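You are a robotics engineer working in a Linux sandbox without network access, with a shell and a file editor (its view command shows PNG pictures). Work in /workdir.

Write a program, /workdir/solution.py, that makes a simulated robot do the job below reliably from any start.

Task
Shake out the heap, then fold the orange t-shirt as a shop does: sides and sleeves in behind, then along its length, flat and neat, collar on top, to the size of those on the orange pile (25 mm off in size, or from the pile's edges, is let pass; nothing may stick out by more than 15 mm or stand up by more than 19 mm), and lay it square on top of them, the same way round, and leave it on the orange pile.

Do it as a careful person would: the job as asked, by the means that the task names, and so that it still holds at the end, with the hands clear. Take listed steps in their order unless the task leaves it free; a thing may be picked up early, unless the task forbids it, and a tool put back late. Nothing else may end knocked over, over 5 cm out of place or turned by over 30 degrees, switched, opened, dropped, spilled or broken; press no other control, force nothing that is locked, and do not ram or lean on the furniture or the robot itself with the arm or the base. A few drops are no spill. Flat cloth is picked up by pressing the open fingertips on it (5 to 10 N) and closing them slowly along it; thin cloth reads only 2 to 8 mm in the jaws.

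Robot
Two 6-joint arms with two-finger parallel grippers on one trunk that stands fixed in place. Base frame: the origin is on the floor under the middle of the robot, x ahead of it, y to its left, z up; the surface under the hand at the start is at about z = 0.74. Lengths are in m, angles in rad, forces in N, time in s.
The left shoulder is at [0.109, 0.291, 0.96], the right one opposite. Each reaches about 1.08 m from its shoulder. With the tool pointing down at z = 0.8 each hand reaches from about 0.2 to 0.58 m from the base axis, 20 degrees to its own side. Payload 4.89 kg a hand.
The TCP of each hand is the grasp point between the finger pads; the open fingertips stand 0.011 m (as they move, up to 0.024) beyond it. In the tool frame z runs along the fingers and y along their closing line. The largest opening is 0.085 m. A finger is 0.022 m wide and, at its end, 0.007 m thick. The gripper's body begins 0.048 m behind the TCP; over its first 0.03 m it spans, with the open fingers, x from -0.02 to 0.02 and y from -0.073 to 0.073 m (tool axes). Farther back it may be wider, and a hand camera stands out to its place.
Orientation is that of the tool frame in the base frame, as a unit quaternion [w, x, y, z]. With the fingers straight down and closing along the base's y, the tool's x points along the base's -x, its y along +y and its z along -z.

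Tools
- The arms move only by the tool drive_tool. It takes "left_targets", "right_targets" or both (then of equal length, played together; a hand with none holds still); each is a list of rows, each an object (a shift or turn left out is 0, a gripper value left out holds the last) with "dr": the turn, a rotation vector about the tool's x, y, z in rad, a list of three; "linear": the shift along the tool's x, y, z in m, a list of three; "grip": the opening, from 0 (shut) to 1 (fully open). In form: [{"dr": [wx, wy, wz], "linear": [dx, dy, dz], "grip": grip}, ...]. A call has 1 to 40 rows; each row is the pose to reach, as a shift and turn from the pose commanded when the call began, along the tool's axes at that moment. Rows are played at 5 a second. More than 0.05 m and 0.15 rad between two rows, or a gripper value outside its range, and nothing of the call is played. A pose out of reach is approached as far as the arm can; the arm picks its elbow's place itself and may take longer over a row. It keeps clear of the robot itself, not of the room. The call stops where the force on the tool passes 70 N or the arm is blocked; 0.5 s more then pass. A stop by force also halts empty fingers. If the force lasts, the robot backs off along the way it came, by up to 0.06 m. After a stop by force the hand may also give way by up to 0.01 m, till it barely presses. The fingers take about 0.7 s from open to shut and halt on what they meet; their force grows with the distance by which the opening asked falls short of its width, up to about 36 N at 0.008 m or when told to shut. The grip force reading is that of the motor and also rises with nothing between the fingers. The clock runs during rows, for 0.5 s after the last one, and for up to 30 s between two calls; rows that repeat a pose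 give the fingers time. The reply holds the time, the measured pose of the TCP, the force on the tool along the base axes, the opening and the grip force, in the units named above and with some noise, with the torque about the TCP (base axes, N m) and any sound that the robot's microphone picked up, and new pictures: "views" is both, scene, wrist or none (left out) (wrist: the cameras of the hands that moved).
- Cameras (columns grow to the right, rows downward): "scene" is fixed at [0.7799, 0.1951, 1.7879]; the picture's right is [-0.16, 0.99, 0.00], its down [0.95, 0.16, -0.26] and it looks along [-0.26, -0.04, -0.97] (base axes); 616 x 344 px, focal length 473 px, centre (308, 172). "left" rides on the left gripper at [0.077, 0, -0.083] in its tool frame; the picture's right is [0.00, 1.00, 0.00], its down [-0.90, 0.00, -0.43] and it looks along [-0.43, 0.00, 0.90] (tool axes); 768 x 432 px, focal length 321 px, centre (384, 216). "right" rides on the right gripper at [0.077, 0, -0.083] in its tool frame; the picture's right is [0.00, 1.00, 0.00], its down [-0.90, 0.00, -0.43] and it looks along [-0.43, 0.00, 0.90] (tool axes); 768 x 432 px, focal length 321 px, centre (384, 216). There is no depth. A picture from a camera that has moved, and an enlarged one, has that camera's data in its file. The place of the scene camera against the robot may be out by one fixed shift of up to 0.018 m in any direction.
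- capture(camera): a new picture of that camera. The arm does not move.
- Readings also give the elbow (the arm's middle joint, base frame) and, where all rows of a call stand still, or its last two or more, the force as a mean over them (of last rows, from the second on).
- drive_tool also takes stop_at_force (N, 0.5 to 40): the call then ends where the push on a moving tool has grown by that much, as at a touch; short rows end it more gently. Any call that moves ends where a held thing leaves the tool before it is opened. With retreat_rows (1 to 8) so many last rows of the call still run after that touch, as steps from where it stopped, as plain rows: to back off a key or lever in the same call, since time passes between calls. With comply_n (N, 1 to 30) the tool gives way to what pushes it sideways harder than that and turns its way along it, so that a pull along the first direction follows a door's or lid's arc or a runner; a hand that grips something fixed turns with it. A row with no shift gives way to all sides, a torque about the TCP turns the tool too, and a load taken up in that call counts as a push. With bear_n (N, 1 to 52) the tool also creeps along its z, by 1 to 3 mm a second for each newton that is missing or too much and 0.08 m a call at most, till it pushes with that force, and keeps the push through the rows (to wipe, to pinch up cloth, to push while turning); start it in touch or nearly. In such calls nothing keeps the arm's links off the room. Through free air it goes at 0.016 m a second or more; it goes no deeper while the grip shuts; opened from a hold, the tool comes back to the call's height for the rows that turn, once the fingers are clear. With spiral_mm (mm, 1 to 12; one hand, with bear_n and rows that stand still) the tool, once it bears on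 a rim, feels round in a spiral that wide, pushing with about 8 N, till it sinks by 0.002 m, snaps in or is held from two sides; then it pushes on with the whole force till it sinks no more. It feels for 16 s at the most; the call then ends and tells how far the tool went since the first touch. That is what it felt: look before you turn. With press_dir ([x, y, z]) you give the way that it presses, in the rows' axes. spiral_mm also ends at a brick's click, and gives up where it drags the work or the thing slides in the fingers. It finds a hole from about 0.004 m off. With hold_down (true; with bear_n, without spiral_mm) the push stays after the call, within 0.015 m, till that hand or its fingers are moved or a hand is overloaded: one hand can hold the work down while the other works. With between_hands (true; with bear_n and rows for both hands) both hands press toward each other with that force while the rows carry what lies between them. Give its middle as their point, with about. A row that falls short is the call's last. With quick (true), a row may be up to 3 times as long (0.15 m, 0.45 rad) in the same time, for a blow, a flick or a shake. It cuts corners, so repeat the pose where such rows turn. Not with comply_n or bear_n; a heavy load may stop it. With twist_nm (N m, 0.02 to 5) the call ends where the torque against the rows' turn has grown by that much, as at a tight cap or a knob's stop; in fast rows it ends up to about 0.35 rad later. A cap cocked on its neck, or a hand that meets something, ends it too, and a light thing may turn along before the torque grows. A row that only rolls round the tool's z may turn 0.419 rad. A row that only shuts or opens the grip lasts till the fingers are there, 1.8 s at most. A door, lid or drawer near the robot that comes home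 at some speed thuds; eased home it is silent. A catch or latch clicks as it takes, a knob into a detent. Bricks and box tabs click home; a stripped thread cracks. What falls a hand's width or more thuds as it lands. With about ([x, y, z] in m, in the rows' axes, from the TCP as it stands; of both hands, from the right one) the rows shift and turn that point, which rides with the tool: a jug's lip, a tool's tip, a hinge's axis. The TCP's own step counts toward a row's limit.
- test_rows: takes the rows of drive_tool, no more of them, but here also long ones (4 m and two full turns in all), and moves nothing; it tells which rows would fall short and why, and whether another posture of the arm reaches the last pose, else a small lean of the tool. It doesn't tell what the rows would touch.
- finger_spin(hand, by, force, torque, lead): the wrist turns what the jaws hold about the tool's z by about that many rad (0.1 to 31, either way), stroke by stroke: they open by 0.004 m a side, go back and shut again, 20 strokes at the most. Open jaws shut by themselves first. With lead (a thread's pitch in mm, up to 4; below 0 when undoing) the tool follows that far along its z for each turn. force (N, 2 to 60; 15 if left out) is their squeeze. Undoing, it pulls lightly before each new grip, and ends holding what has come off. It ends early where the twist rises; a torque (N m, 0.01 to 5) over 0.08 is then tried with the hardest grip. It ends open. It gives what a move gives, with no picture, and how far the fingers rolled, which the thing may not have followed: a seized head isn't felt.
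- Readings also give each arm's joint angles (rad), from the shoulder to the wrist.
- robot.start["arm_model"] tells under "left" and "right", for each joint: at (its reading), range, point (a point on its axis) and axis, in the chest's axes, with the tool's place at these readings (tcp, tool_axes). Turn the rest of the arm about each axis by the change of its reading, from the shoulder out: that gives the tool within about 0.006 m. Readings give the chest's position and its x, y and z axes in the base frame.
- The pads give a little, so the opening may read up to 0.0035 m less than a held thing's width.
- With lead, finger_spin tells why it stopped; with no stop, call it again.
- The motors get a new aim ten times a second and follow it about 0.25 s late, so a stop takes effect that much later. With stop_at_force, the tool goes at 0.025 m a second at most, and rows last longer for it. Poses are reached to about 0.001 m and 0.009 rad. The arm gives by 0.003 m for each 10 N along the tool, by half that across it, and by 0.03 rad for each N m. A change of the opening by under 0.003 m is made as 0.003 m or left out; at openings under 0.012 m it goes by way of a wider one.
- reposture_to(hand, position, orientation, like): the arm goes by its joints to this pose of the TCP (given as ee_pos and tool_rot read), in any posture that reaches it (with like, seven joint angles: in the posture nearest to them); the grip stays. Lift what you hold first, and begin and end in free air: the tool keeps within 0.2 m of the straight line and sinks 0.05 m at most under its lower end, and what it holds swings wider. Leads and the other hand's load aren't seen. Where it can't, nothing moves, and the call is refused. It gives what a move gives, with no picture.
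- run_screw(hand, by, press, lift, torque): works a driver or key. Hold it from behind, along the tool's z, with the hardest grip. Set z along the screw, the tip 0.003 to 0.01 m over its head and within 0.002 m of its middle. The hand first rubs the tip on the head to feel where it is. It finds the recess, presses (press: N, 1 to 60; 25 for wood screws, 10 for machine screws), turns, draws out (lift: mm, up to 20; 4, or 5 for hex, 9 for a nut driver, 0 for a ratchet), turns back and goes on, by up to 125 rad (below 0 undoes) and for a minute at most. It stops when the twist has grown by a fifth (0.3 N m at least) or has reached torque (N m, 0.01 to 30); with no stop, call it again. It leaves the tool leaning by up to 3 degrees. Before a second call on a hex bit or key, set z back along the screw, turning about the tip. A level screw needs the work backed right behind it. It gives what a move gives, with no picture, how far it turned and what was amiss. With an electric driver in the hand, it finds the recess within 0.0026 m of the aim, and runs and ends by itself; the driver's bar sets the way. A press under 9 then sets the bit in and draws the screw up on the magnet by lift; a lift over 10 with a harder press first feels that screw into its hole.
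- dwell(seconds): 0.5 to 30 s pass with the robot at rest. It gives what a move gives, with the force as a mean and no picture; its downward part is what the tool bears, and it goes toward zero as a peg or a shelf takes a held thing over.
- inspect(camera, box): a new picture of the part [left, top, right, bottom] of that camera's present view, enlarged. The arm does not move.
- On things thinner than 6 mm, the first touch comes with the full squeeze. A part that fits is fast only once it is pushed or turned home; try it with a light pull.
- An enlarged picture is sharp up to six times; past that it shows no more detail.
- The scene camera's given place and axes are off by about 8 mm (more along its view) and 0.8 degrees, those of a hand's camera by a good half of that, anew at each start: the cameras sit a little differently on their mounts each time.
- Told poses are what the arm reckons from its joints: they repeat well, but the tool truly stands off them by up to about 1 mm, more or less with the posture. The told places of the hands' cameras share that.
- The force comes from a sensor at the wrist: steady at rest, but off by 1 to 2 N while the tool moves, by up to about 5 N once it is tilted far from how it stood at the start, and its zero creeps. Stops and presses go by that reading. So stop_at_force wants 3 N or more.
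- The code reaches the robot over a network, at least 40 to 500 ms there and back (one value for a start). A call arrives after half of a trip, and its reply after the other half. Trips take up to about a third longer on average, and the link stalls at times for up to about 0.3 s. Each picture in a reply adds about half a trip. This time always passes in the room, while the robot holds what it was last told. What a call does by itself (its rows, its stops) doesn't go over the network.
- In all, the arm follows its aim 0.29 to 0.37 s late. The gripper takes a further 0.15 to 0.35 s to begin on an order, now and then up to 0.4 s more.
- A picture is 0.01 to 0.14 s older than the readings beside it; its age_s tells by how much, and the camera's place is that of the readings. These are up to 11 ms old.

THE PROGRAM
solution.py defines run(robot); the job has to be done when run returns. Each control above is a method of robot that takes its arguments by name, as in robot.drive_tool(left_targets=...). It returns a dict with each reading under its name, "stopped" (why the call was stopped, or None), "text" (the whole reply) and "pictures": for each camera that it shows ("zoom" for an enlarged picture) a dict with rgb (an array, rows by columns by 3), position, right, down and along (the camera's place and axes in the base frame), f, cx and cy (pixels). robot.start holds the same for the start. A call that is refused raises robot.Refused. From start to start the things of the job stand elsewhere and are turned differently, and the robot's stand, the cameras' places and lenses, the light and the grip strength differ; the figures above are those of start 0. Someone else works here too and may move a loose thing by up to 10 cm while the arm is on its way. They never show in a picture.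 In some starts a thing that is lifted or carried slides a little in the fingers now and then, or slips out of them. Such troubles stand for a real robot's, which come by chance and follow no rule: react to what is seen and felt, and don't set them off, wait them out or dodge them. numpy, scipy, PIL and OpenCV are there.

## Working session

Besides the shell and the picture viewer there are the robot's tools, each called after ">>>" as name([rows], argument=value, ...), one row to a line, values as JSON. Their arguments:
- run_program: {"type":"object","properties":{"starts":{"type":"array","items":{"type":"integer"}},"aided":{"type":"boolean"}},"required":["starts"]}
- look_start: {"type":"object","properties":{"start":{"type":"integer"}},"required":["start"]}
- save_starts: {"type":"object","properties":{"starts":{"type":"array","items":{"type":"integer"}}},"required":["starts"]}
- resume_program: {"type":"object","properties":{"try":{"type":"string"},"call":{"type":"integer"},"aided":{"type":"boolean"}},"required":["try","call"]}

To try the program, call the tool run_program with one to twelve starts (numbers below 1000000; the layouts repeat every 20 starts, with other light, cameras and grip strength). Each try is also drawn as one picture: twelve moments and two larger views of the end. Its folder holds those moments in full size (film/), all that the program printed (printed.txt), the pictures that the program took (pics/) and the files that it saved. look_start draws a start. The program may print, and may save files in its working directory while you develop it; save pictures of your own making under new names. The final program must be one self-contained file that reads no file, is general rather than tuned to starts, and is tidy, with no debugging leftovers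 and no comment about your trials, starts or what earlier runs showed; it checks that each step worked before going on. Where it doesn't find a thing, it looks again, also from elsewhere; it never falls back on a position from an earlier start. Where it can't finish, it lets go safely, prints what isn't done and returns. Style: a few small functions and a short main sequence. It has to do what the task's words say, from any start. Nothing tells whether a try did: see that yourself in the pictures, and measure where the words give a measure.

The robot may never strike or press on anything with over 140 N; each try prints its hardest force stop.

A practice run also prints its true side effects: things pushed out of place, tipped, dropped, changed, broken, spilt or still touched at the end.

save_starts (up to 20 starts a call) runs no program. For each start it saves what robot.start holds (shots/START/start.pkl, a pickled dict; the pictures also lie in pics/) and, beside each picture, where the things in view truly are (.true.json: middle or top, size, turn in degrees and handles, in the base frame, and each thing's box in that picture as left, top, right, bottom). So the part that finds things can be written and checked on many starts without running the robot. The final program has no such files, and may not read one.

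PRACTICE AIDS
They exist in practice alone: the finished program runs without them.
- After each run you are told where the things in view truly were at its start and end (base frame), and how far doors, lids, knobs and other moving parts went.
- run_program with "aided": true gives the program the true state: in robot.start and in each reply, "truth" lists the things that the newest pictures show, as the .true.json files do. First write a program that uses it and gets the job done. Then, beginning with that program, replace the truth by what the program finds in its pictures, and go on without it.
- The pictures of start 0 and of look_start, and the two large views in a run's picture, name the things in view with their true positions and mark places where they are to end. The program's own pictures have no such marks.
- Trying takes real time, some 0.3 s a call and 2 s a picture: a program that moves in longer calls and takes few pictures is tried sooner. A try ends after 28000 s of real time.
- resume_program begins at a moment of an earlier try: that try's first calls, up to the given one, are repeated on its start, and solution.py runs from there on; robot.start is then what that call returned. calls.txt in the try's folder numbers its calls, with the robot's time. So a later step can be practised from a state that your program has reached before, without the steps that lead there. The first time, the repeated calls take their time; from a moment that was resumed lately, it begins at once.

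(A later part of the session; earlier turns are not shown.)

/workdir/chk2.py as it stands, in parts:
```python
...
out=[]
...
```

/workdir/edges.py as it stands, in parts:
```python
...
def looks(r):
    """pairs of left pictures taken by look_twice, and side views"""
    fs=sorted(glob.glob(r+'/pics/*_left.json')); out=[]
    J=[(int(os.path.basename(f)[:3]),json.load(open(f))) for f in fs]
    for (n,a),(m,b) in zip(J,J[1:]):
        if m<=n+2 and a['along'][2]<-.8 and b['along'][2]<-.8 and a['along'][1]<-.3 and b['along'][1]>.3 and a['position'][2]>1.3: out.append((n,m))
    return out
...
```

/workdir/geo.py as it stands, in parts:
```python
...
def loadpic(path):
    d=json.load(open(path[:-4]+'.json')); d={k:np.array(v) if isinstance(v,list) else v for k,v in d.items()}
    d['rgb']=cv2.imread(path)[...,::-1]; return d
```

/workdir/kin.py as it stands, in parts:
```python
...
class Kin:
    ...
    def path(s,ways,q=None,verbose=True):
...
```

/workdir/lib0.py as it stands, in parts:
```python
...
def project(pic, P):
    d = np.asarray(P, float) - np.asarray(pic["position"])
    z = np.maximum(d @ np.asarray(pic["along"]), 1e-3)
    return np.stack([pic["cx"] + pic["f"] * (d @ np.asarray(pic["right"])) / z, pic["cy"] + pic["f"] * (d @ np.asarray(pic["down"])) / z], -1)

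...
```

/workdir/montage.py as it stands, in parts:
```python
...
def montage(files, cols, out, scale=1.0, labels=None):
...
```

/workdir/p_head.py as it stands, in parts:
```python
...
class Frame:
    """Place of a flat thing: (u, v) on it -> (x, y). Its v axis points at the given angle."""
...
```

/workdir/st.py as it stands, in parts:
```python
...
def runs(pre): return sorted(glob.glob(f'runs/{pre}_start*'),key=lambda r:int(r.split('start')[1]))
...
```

>>> run_program(starts=[600,601,602,603,604,605,606,607,608,609,610,611])

```text
start 600: the program ran to its end; ended at 666 s after 233 calls; force stops 0; side effects: none; picture: runs/020_start600/film.png
truly, at the start (base frame, m): orange pile top [0.593, 0.326, 0.79], turned -97.0 degrees; orange t-shirt middle [0.6, -0.112, 0.794], its own corners (two of the hem, then the upper outer ends) [[0.518, -0.073, 0.742], [0.543, -0.09, 0.742], [0.512, -0.16, 0.766], [0.523, -0.153, 0.741]], the middle of its top edge [0.63, -0.121, 0.827], 10% lying open; folded orange t-shirt middle [0.586, 0.323, 0.775], turned -96.0 degrees; polishing cloth middle [0.715, 0.607, 0.759], its own corners [[0.86, 0.567, 0.741], [0.738, 0.556, 0.741], [0.621, 0.708, 0.758], [0.714, 0.569, 0.782]], 23% lying open; folded orange t-shirt middle [0.602, 0.32, 0.755], turned -98.0 degrees; shirt board middle [0.593, 0.326, 0.743], turned -97.0 degrees
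truly, at the end (base frame, m): orange pile top [0.593, 0.326, 0.79], turned -97.0 degrees; orange t-shirt middle [0.569, 0.332, 0.802], its own corners (two of the hem, then the upper outer ends) [[0.713, 0.386, 0.789], [0.694, 0.253, 0.795], [0.656, 0.315, 0.801], [0.67, 0.329, 0.807]], the middle of its top edge [0.753, 0.304, 0.787], 28% lying open
Trouble: the shirt would not spread out
Trouble: stopped in row 1 (left hand): the held thing left the tool; the commanded pose is now the measured one
The shirt lies folded on the orange pile.

start 601: the program ran to its end; ended at 1129 s after 458 calls; force stops 0; side effects: none; picture: runs/020_start601/film.png
truly, at the start (base frame, m): orange pile top [0.585, 0.332, 0.79], turned -87.0 degrees; orange t-shirt middle [0.616, -0.108, 0.794], its own corners (two of the hem, then the upper outer ends) [[0.698, -0.147, 0.742], [0.673, -0.13, 0.742], [0.704, -0.06, 0.766], [0.693, -0.067, 0.741]], the middle of its top edge [0.586, -0.099, 0.827], 10% lying open; folded orange t-shirt middle [0.579, 0.327, 0.775], turned -86.0 degrees; folded orange t-shirt middle [0.594, 0.336, 0.755], turned -89.0 degrees; shirt board middle [0.585, 0.332, 0.743], turned -87.0 degrees; polishing cloth middle [0.715, 0.607, 0.759], its own corners [[0.86, 0.567, 0.741], [0.738, 0.556, 0.741], [0.621, 0.708, 0.758], [0.714, 0.569, 0.782]], 23% lying open
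truly, at the end (base frame, m): orange pile top [0.585, 0.332, 0.79], turned -87.0 degrees; orange t-shirt middle [0.563, 0.337, 0.799], its own corners (two of the hem, then the upper outer ends) [[0.677, 0.385, 0.791], [0.666, 0.316, 0.794], [0.646, 0.349, 0.794], [0.68, 0.348, 0.8]], the middle of its top edge [0.754, 0.334, 0.787], 29% lying open
Trouble: the shirt sticks out over the pile's edge
Trouble: the shirt sticks out over the pile's edge
The shirt lies folded on the orange pile.

start 602: the program ran to its end; ended at 353 s after 147 calls; force stops 0; side effects: none; picture: runs/020_start602/film.png
truly, at the start (base frame, m): orange pile top [0.589, 0.296, 0.79], turned -82.0 degrees; orange t-shirt middle [0.616, -0.108, 0.794], its own corners (two of the hem, then the upper outer ends) [[0.698, -0.147, 0.742], [0.673, -0.13, 0.742], [0.704, -0.06, 0.766], [0.693, -0.067, 0.741]], the middle of its top edge [0.586, -0.099, 0.827], 10% lying open; folded orange t-shirt middle [0.583, 0.291, 0.775], turned -80.0 degrees; folded orange t-shirt middle [0.597, 0.306, 0.755], turned -83.0 degrees; shirt board middle [0.589, 0.296, 0.743], turned -82.0 degrees
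truly, at the end (base frame, m): orange pile top [0.589, 0.296, 0.79], turned -82.0 degrees; orange t-shirt middle [0.564, 0.3, 0.801], its own corners (two of the hem, then the upper outer ends) [[0.675, 0.418, 0.794], [0.653, 0.283, 0.789], [0.644, 0.299, 0.796], [0.655, 0.321, 0.806]], the middle of its top edge [0.751, 0.336, 0.787], 29% lying open
The shirt lies folded on the orange pile.

start 603: the program ran to its end; ended at 484 s after 183 calls; force stops 0; side effects: none; picture: runs/020_start603/film.png
truly, at the start (base frame, m): orange pile top [0.578, 0.222, 0.79], turned -83.0 degrees; orange t-shirt middle [0.6, -0.111, 0.794], its own corners (two of the hem, then the upper outer ends) [[0.518, -0.072, 0.742], [0.543, -0.09, 0.742], [0.512, -0.16, 0.766], [0.523, -0.153, 0.741]], the middle of its top edge [0.63, -0.121, 0.827], 10% lying open; folded orange t-shirt middle [0.572, 0.217, 0.775], turned -81.0 degrees; folded orange t-shirt middle [0.586, 0.232, 0.755], turned -84.0 degrees; shirt board middle [0.578, 0.222, 0.743], turned -83.0 degrees
truly, at the end (base frame, m): orange pile top [0.578, 0.222, 0.79], turned -83.0 degrees; orange t-shirt middle [0.559, 0.227, 0.799], its own corners (two of the hem, then the upper outer ends) [[0.691, 0.339, 0.787], [0.684, 0.188, 0.792], [0.653, 0.253, 0.8], [0.662, 0.233, 0.807]], the middle of its top edge [0.747, 0.254, 0.787], 29% lying open
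Trouble: stopped in row 6 (left hand): the held thing left the tool; the commanded pose is now the measured one
The shirt lies folded on the orange pile.

start 604: the program ran to its end; ended at 957 s after 396 calls; force stops 0; side effects: none; picture: runs/020_start604/film.png
truly, at the start (base frame, m): orange pile top [0.579, 0.306, 0.79], turned -80.0 degrees; orange t-shirt middle [0.6, -0.087, 0.784], its own corners (two of the hem, then the upper outer ends) [[0.506, -0.095, 0.743], [0.61, -0.069, 0.742], [0.519, -0.213, 0.752], [0.531, -0.028, 0.741]], the middle of its top edge [0.709, -0.119, 0.744], 12% lying open; folded orange t-shirt middle [0.573, 0.301, 0.775], turned -79.0 degrees; folded orange t-shirt middle [0.587, 0.315, 0.755], turned -82.0 degrees; shirt board middle [0.579, 0.306, 0.743], turned -80.0 degrees
truly, at the end (base frame, m): orange pile top [0.579, 0.306, 0.79], turned -80.0 degrees; orange t-shirt middle [0.56, 0.307, 0.8], its own corners (two of the hem, then the upper outer ends) [[0.668, 0.382, 0.787], [0.682, 0.268, 0.789], [0.647, 0.335, 0.797], [0.653, 0.335, 0.811]], the middle of its top edge [0.738, 0.358, 0.787], 28% lying open
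Trouble: the shirt does not lie flat
Trouble: stopped in row 12 (right hand): the held thing left the tool; the commanded pose is now the measured one
Trouble: the shirt does not lie flat
The shirt lies folded on the orange pile.

start 605: the program ran to its end; ended at 337 s after 122 calls; force stops 0; side effects: none; picture: runs/020_start605/film.png
truly, at the start (base frame, m): orange pile top [0.599, 0.312, 0.79], turned -87.0 degrees; orange t-shirt middle [0.6, -0.112, 0.794], its own corners (two of the hem, then the upper outer ends) [[0.518, -0.073, 0.742], [0.543, -0.09, 0.742], [0.512, -0.16, 0.766], [0.523, -0.153, 0.741]], the middle of its top edge [0.63, -0.121, 0.827], 10% lying open; folded orange t-shirt middle [0.592, 0.307, 0.775], turned -85.0 degrees; folded orange t-shirt middle [0.607, 0.317, 0.755], turned -88.0 degrees; shirt board middle [0.599, 0.312, 0.743], turned -87.0 degrees; polishing cloth middle [0.715, 0.607, 0.759], its own corners [[0.86, 0.567, 0.741], [0.738, 0.556, 0.741], [0.621, 0.708, 0.758], [0.714, 0.569, 0.782]], 23% lying open
truly, at the end (base frame, m): orange pile top [0.598, 0.312, 0.79], turned -87.0 degrees; orange t-shirt middle [0.58, 0.312, 0.8], its own corners (two of the hem, then the upper outer ends) [[0.709, 0.383, 0.787], [0.71, 0.256, 0.796], [0.681, 0.309, 0.801], [0.681, 0.317, 0.813]], the middle of its top edge [0.763, 0.325, 0.788], 29% lying open
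Trouble: stopped in row 7 (right hand): the held thing left the tool; the commanded pose is now the measured one
The shirt lies folded on the orange pile.

start 606: the program ran to its end; ended at 833 s after 315 calls; force stops 0; side effects: none; picture: runs/020_start606/film.png
truly, at the start (base frame, m): orange pile top [0.599, 0.342, 0.79], turned -100.0 degrees; orange t-shirt middle [0.6, -0.112, 0.794], its own corners (two of the hem, then the upper outer ends) [[0.518, -0.073, 0.742], [0.543, -0.09, 0.742], [0.512, -0.16, 0.766], [0.523, -0.153, 0.741]], the middle of its top edge [0.63, -0.121, 0.827], 10% lying open; folded orange t-shirt middle [0.592, 0.339, 0.775], turned -99.0 degrees; folded orange t-shirt middle [0.608, 0.34, 0.755], turned -102.0 degrees; shirt board middle [0.599, 0.342, 0.743], turned -100.0 degrees; polishing cloth middle [0.715, 0.607, 0.759], its own corners [[0.86, 0.567, 0.741], [0.738, 0.556, 0.741], [0.621, 0.708, 0.758], [0.714, 0.569, 0.782]], 23% lying open
truly, at the end (base frame, m): orange pile top [0.598, 0.343, 0.79], turned -101.0 degrees; orange t-shirt middle [0.577, 0.351, 0.798], its own corners (two of the hem, then the upper outer ends) [[0.706, 0.377, 0.791], [0.681, 0.285, 0.789], [0.654, 0.336, 0.8], [0.696, 0.342, 0.797]], the middle of its top edge [0.763, 0.309, 0.787], 29% lying open
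Trouble: stopped in row 4 (right hand): the held thing left the tool; the commanded pose is now the measured one
Trouble: the shirt sticks out over the pile's edge
The shirt lies folded on the orange pile.

start 607: the program ran to its end; ended at 896 s after 361 calls; force stops 0; side effects: none; picture: runs/020_start607/film.png
truly, at the start (base frame, m): orange pile top [0.584, 0.347, 0.79], turned -84.0 degrees; orange t-shirt middle [0.616, -0.133, 0.784], its own corners (two of the hem, then the upper outer ends) [[0.71, -0.125, 0.743], [0.606, -0.151, 0.742], [0.697, -0.007, 0.752], [0.685, -0.192, 0.741]], the middle of its top edge [0.507, -0.101, 0.744], 12% lying open; folded orange t-shirt middle [0.578, 0.342, 0.775], turned -83.0 degrees; folded orange t-shirt middle [0.592, 0.355, 0.755], turned -85.0 degrees; shirt board middle [0.584, 0.347, 0.743], turned -84.0 degrees
truly, at the end (base frame, m): orange pile top [0.583, 0.347, 0.79], turned -84.0 degrees; orange t-shirt middle [0.557, 0.356, 0.8], its own corners (two of the hem, then the upper outer ends) [[0.676, 0.394, 0.795], [0.676, 0.319, 0.795], [0.642, 0.334, 0.813], [0.675, 0.383, 0.804]], the middle of its top edge [0.737, 0.37, 0.789], 28% lying open
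Trouble: the shirt sticks out over the pile's edge
Trouble: the shirt does not lie flat
Trouble: the shirt sticks out over the pile's edge
Not done: the shirt does not lie neatly folded on the orange pile.

start 608: the program ran to its end; ended at 547 s after 229 calls; force stops 0; side effects: none; picture: runs/020_start608/film.png
truly, at the start (base frame, m): orange pile top [0.579, 0.269, 0.79], turned -83.0 degrees; orange t-shirt middle [0.6, -0.112, 0.794], its own corners (two of the hem, then the upper outer ends) [[0.518, -0.073, 0.742], [0.543, -0.09, 0.742], [0.512, -0.16, 0.766], [0.523, -0.153, 0.741]], the middle of its top edge [0.63, -0.121, 0.827], 10% lying open; folded orange t-shirt middle [0.574, 0.265, 0.775], turned -82.0 degrees; folded orange t-shirt middle [0.588, 0.279, 0.755], turned -85.0 degrees; shirt board middle [0.579, 0.269, 0.743], turned -83.0 degrees
truly, at the end (base frame, m): orange pile top [0.579, 0.269, 0.79], turned -83.0 degrees; orange t-shirt middle [0.557, 0.27, 0.798], its own corners (two of the hem, then the upper outer ends) [[0.676, 0.328, 0.798], [0.694, 0.23, 0.796], [0.639, 0.286, 0.799], [0.673, 0.273, 0.806]], the middle of its top edge [0.742, 0.283, 0.787], 29% lying open
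Trouble: the shirt sticks out over the pile's edge
The shirt lies folded on the orange pile.

start 609: the program ran to its end; ended at 970 s after 364 calls; force stops 0; side effects: none; picture: runs/020_start609/film.png
truly, at the start (base frame, m): orange pile top [0.593, 0.215, 0.79], turned -72.0 degrees; orange t-shirt middle [0.6, -0.087, 0.784], its own corners (two of the hem, then the upper outer ends) [[0.506, -0.095, 0.743], [0.61, -0.069, 0.742], [0.519, -0.213, 0.752], [0.531, -0.028, 0.741]], the middle of its top edge [0.709, -0.119, 0.744], 12% lying open; folded orange t-shirt middle [0.588, 0.209, 0.775], turned -71.0 degrees; folded orange t-shirt middle [0.599, 0.215, 0.755], turned -74.0 degrees; shirt board middle [0.593, 0.215, 0.743], turned -72.0 degrees
truly, at the end (base frame, m): orange pile top [0.593, 0.214, 0.79], turned -72.0 degrees; orange t-shirt middle [0.575, 0.209, 0.8], its own corners (two of the hem, then the upper outer ends) [[0.666, 0.269, 0.795], [0.723, 0.181, 0.798], [0.652, 0.215, 0.794], [0.694, 0.237, 0.798]], the middle of its top edge [0.753, 0.264, 0.787], 28% lying open
Trouble: stopped in row 7 (left hand): the held thing left the tool; the commanded pose is now the measured one
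Trouble: the shirt sticks out over the pile's edge
Trouble: the shirt would not spread out
Trouble: the shirt does not lie square on the pile
Not done: the shirt does not lie neatly folded on the orange pile.

start 610: the program ran to its end; ended at 583 s after 245 calls; force stops 0; side effects: none; picture: runs/020_start610/film.png
truly, at the start (base frame, m): orange pile top [0.594, 0.255, 0.79], turned -73.0 degrees; orange t-shirt middle [0.616, -0.108, 0.794], its own corners (two of the hem, then the upper outer ends) [[0.698, -0.147, 0.742], [0.673, -0.13, 0.742], [0.704, -0.06, 0.766], [0.693, -0.067, 0.741]], the middle of its top edge [0.586, -0.099, 0.827], 10% lying open; folded orange t-shirt middle [0.589, 0.249, 0.775], turned -72.0 degrees; folded orange t-shirt middle [0.6, 0.257, 0.755], turned -75.0 degrees; shirt board middle [0.594, 0.255, 0.743], turned -73.0 degrees; polishing cloth middle [0.715, 0.607, 0.759], its own corners [[0.86, 0.567, 0.741], [0.738, 0.556, 0.741], [0.621, 0.708, 0.758], [0.714, 0.569, 0.782]], 23% lying open
truly, at the end (base frame, m): orange pile top [0.593, 0.255, 0.79], turned -73.0 degrees; orange t-shirt middle [0.58, 0.252, 0.799], its own corners (two of the hem, then the upper outer ends) [[0.69, 0.358, 0.787], [0.7, 0.222, 0.803], [0.67, 0.295, 0.795], [0.685, 0.28, 0.803]], the middle of its top edge [0.769, 0.313, 0.787], 30% lying open
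Trouble: the shirt does not lie square on the pile
The shirt lies folded on the orange pile.

start 611: the program ran to its end; ended at 752 s after 305 calls; force stops 0; side effects: none; picture: runs/020_start611/film.png
truly, at the start (base frame, m): orange pile top [0.558, 0.331, 0.79], turned -89.0 degrees; orange t-shirt middle [0.616, -0.133, 0.784], its own corners (two of the hem, then the upper outer ends) [[0.71, -0.125, 0.743], [0.606, -0.151, 0.742], [0.697, -0.007, 0.752], [0.685, -0.192, 0.741]], the middle of its top edge [0.507, -0.101, 0.744], 12% lying open; folded orange t-shirt middle [0.551, 0.327, 0.775], turned -87.0 degrees; folded orange t-shirt middle [0.567, 0.334, 0.755], turned -90.0 degrees; shirt board middle [0.558, 0.331, 0.743], turned -89.0 degrees
truly, at the end (base frame, m): orange pile top [0.558, 0.331, 0.79], turned -89.0 degrees; orange t-shirt middle [0.536, 0.338, 0.799], its own corners (two of the hem, then the upper outer ends) [[0.657, 0.383, 0.793], [0.64, 0.305, 0.792], [0.634, 0.342, 0.8], [0.639, 0.307, 0.808]], the middle of its top edge [0.726, 0.356, 0.787], 28% lying open
Trouble: the shirt does not lie square on the pile
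Trouble: the shirt sticks out over the pile's edge
The shirt lies folded on the orange pile.
```

```bash
cd /workdir; cat > fin3.py <<'EOF'
import sys
from edges import *
def side_name(r,after):
    for f in sorted(glob.glob(r+'/pics/*_right.json')):
        n=int(os.path.basename(f)[:3]); j=json.load(open(f))
        if n>after and j['position'][2]<1.0: return f[:-5]+'.png'
ims=[];lab=[]
for r in runs(sys.argv[1]):
    s=r.split('start')[1]
    th=json.load(open(f'shots/{int(s)%20}/pics/000_scene.true.json'))['things']
    B=Frame(th[0]['top'][:2],np.radians(th[0]['yaw']+270))
    prs=[p for p in looks(r)[1:] if not os.path.exists(f'{r}/pics/{p[0]:03d}_right.png')]
    for i,pair in enumerate(prs):
        if (sys.argv[2]=='last')!=(i==len(prs)-1): continue
        vv,uu=np.mgrid[-.24:.24:.002,.2:-.2:-.002]; pts=np.dstack([B(np.dstack([uu,vv])),np.full(uu.shape,.807)]); out=[]
        for k in pair:
            p=loadpic(f'{r}/pics/{k:03d}_left.png'); q=np.float32(project(p,pts.reshape(-1,3)).reshape(*uu.shape,2))-.5
            im=cv2.remap(np.ascontiguousarray(p['rgb'][...,::-1]),q[...,0],q[...,1],cv2.INTER_CUBIC)
            cv2.rectangle(im,(int((.2-.143)/.002),int((.24-.186)/.002)),(int((.2+.143)/.002),int((.24+.186)/.002)),(0,255,0),1); out.append(im)
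        sd=cv2.imread(side_name(r,pair[1]))[::-1,::-1][190:320,160:608]; sd=cv2.resize(sd,(400,116))
        ims.append(np.vstack([np.hstack(out),sd])); lab.append(f'{s} #{i+1}')
montage(ims,4,'v/a.png',labels=lab)
EOF
python fin3.py 020 other; python chk2.py 020 | sed 's/the shirt//'
```

```text
020 600 (274, 275) [2. 4.] -3.185 [144 144 145 145] 0.131 0.834 ok
020 601 (181, 182) [ 6. -5.] 6.18 [152 154 157 157] 0.137 0.829  sticks out over the pile's edge
020 601 (339, 340) [ 2. -4.] 1.387 [155 155 155 155] 0.143 0.826  sticks out over the pile's edge
020 601 (511, 512) [ 2. -7.] 2.681 [146 147 147 148] 0.132 0.83 ok
020 602 (179, 180) [ 12. -13.] -0.419 [149 149 150 150] 0.141 0.836 ok
020 603 (220, 221) [  7. -13.] -0.042 [145 145 146 147] 0.138 0.829 ok
020 604 (138, 139) [ 20. -11.] -2.506 [144 144 145 145] 0.103 0.83  does not lie flat
020 604 (296, 297) [17. -7.] -2.844 [145 145 146 146] 0.107 0.825  does not lie flat
020 604 (447, 448) [20. -8.] -3.608 [151 152 152 153] 0.138 0.822 ok
020 605 (152, 153) [12. -9.] -0.011 [142 142 143 143] 0.133 0.825 ok
020 606 (225, 226) [ 10. -13.] 1.784 [153 153 154 155] 0.144 0.828  sticks out over the pile's edge
020 606 (363, 364) [ 2. -8.] 2.962 [152 152 153 153] 0.145 0.824 ok
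020 607 (112, 113) [ 6. 11.] 6.922 [154 157 158 159] 0.13 0.829  sticks out over the pile's edge
020 607 (235, 236) [12. -6.] 2.559 [141 141 141 142] 0.116 0.833  does not lie flat
020 607 (408, 410) [17.  3.] 4.824 [155 156 156 157] 0.144 0.828  sticks out over the pile's edge
020 608 (147, 148) [ -2. -10.] 2.299 [159 159 160 160] 0.146 0.821  sticks out over the pile's edge
020 608 (268, 269) [ 8. -7.] 4.996 [150 150 150 151] 0.139 0.824 ok
020 609 (200, 201) [ 20. -12.] 5.894 [157 158 158 159] 0.146 0.827  sticks out over the pile's edge
020 609 (413, 414) [13. -5.] 8.51 [144 145 145 145] 0.143 0.825  does not lie square on the pile
020 610 (138, 139) [26. -5.] -2.876 [149 150 150 151] 0.127 0.827  does not lie square on the pile
020 610 (287, 288) [ 20. -14.] 2.724 [145 147 148 148] 0.138 0.821 ok
020 611 (112, 113) [-1.  4.] 9.64 [152 153 153 153] 0.134 0.819  does not lie square on the pile
020 611 (231, 232) [ 20. -11.] 0.69 [156 156 157 158] 0.14 0.818  sticks out over the pile's edge
020 611 (351, 352) [ 17. -13.] 0.311 [149 150 150 151] 0.134 0.819 ok
```

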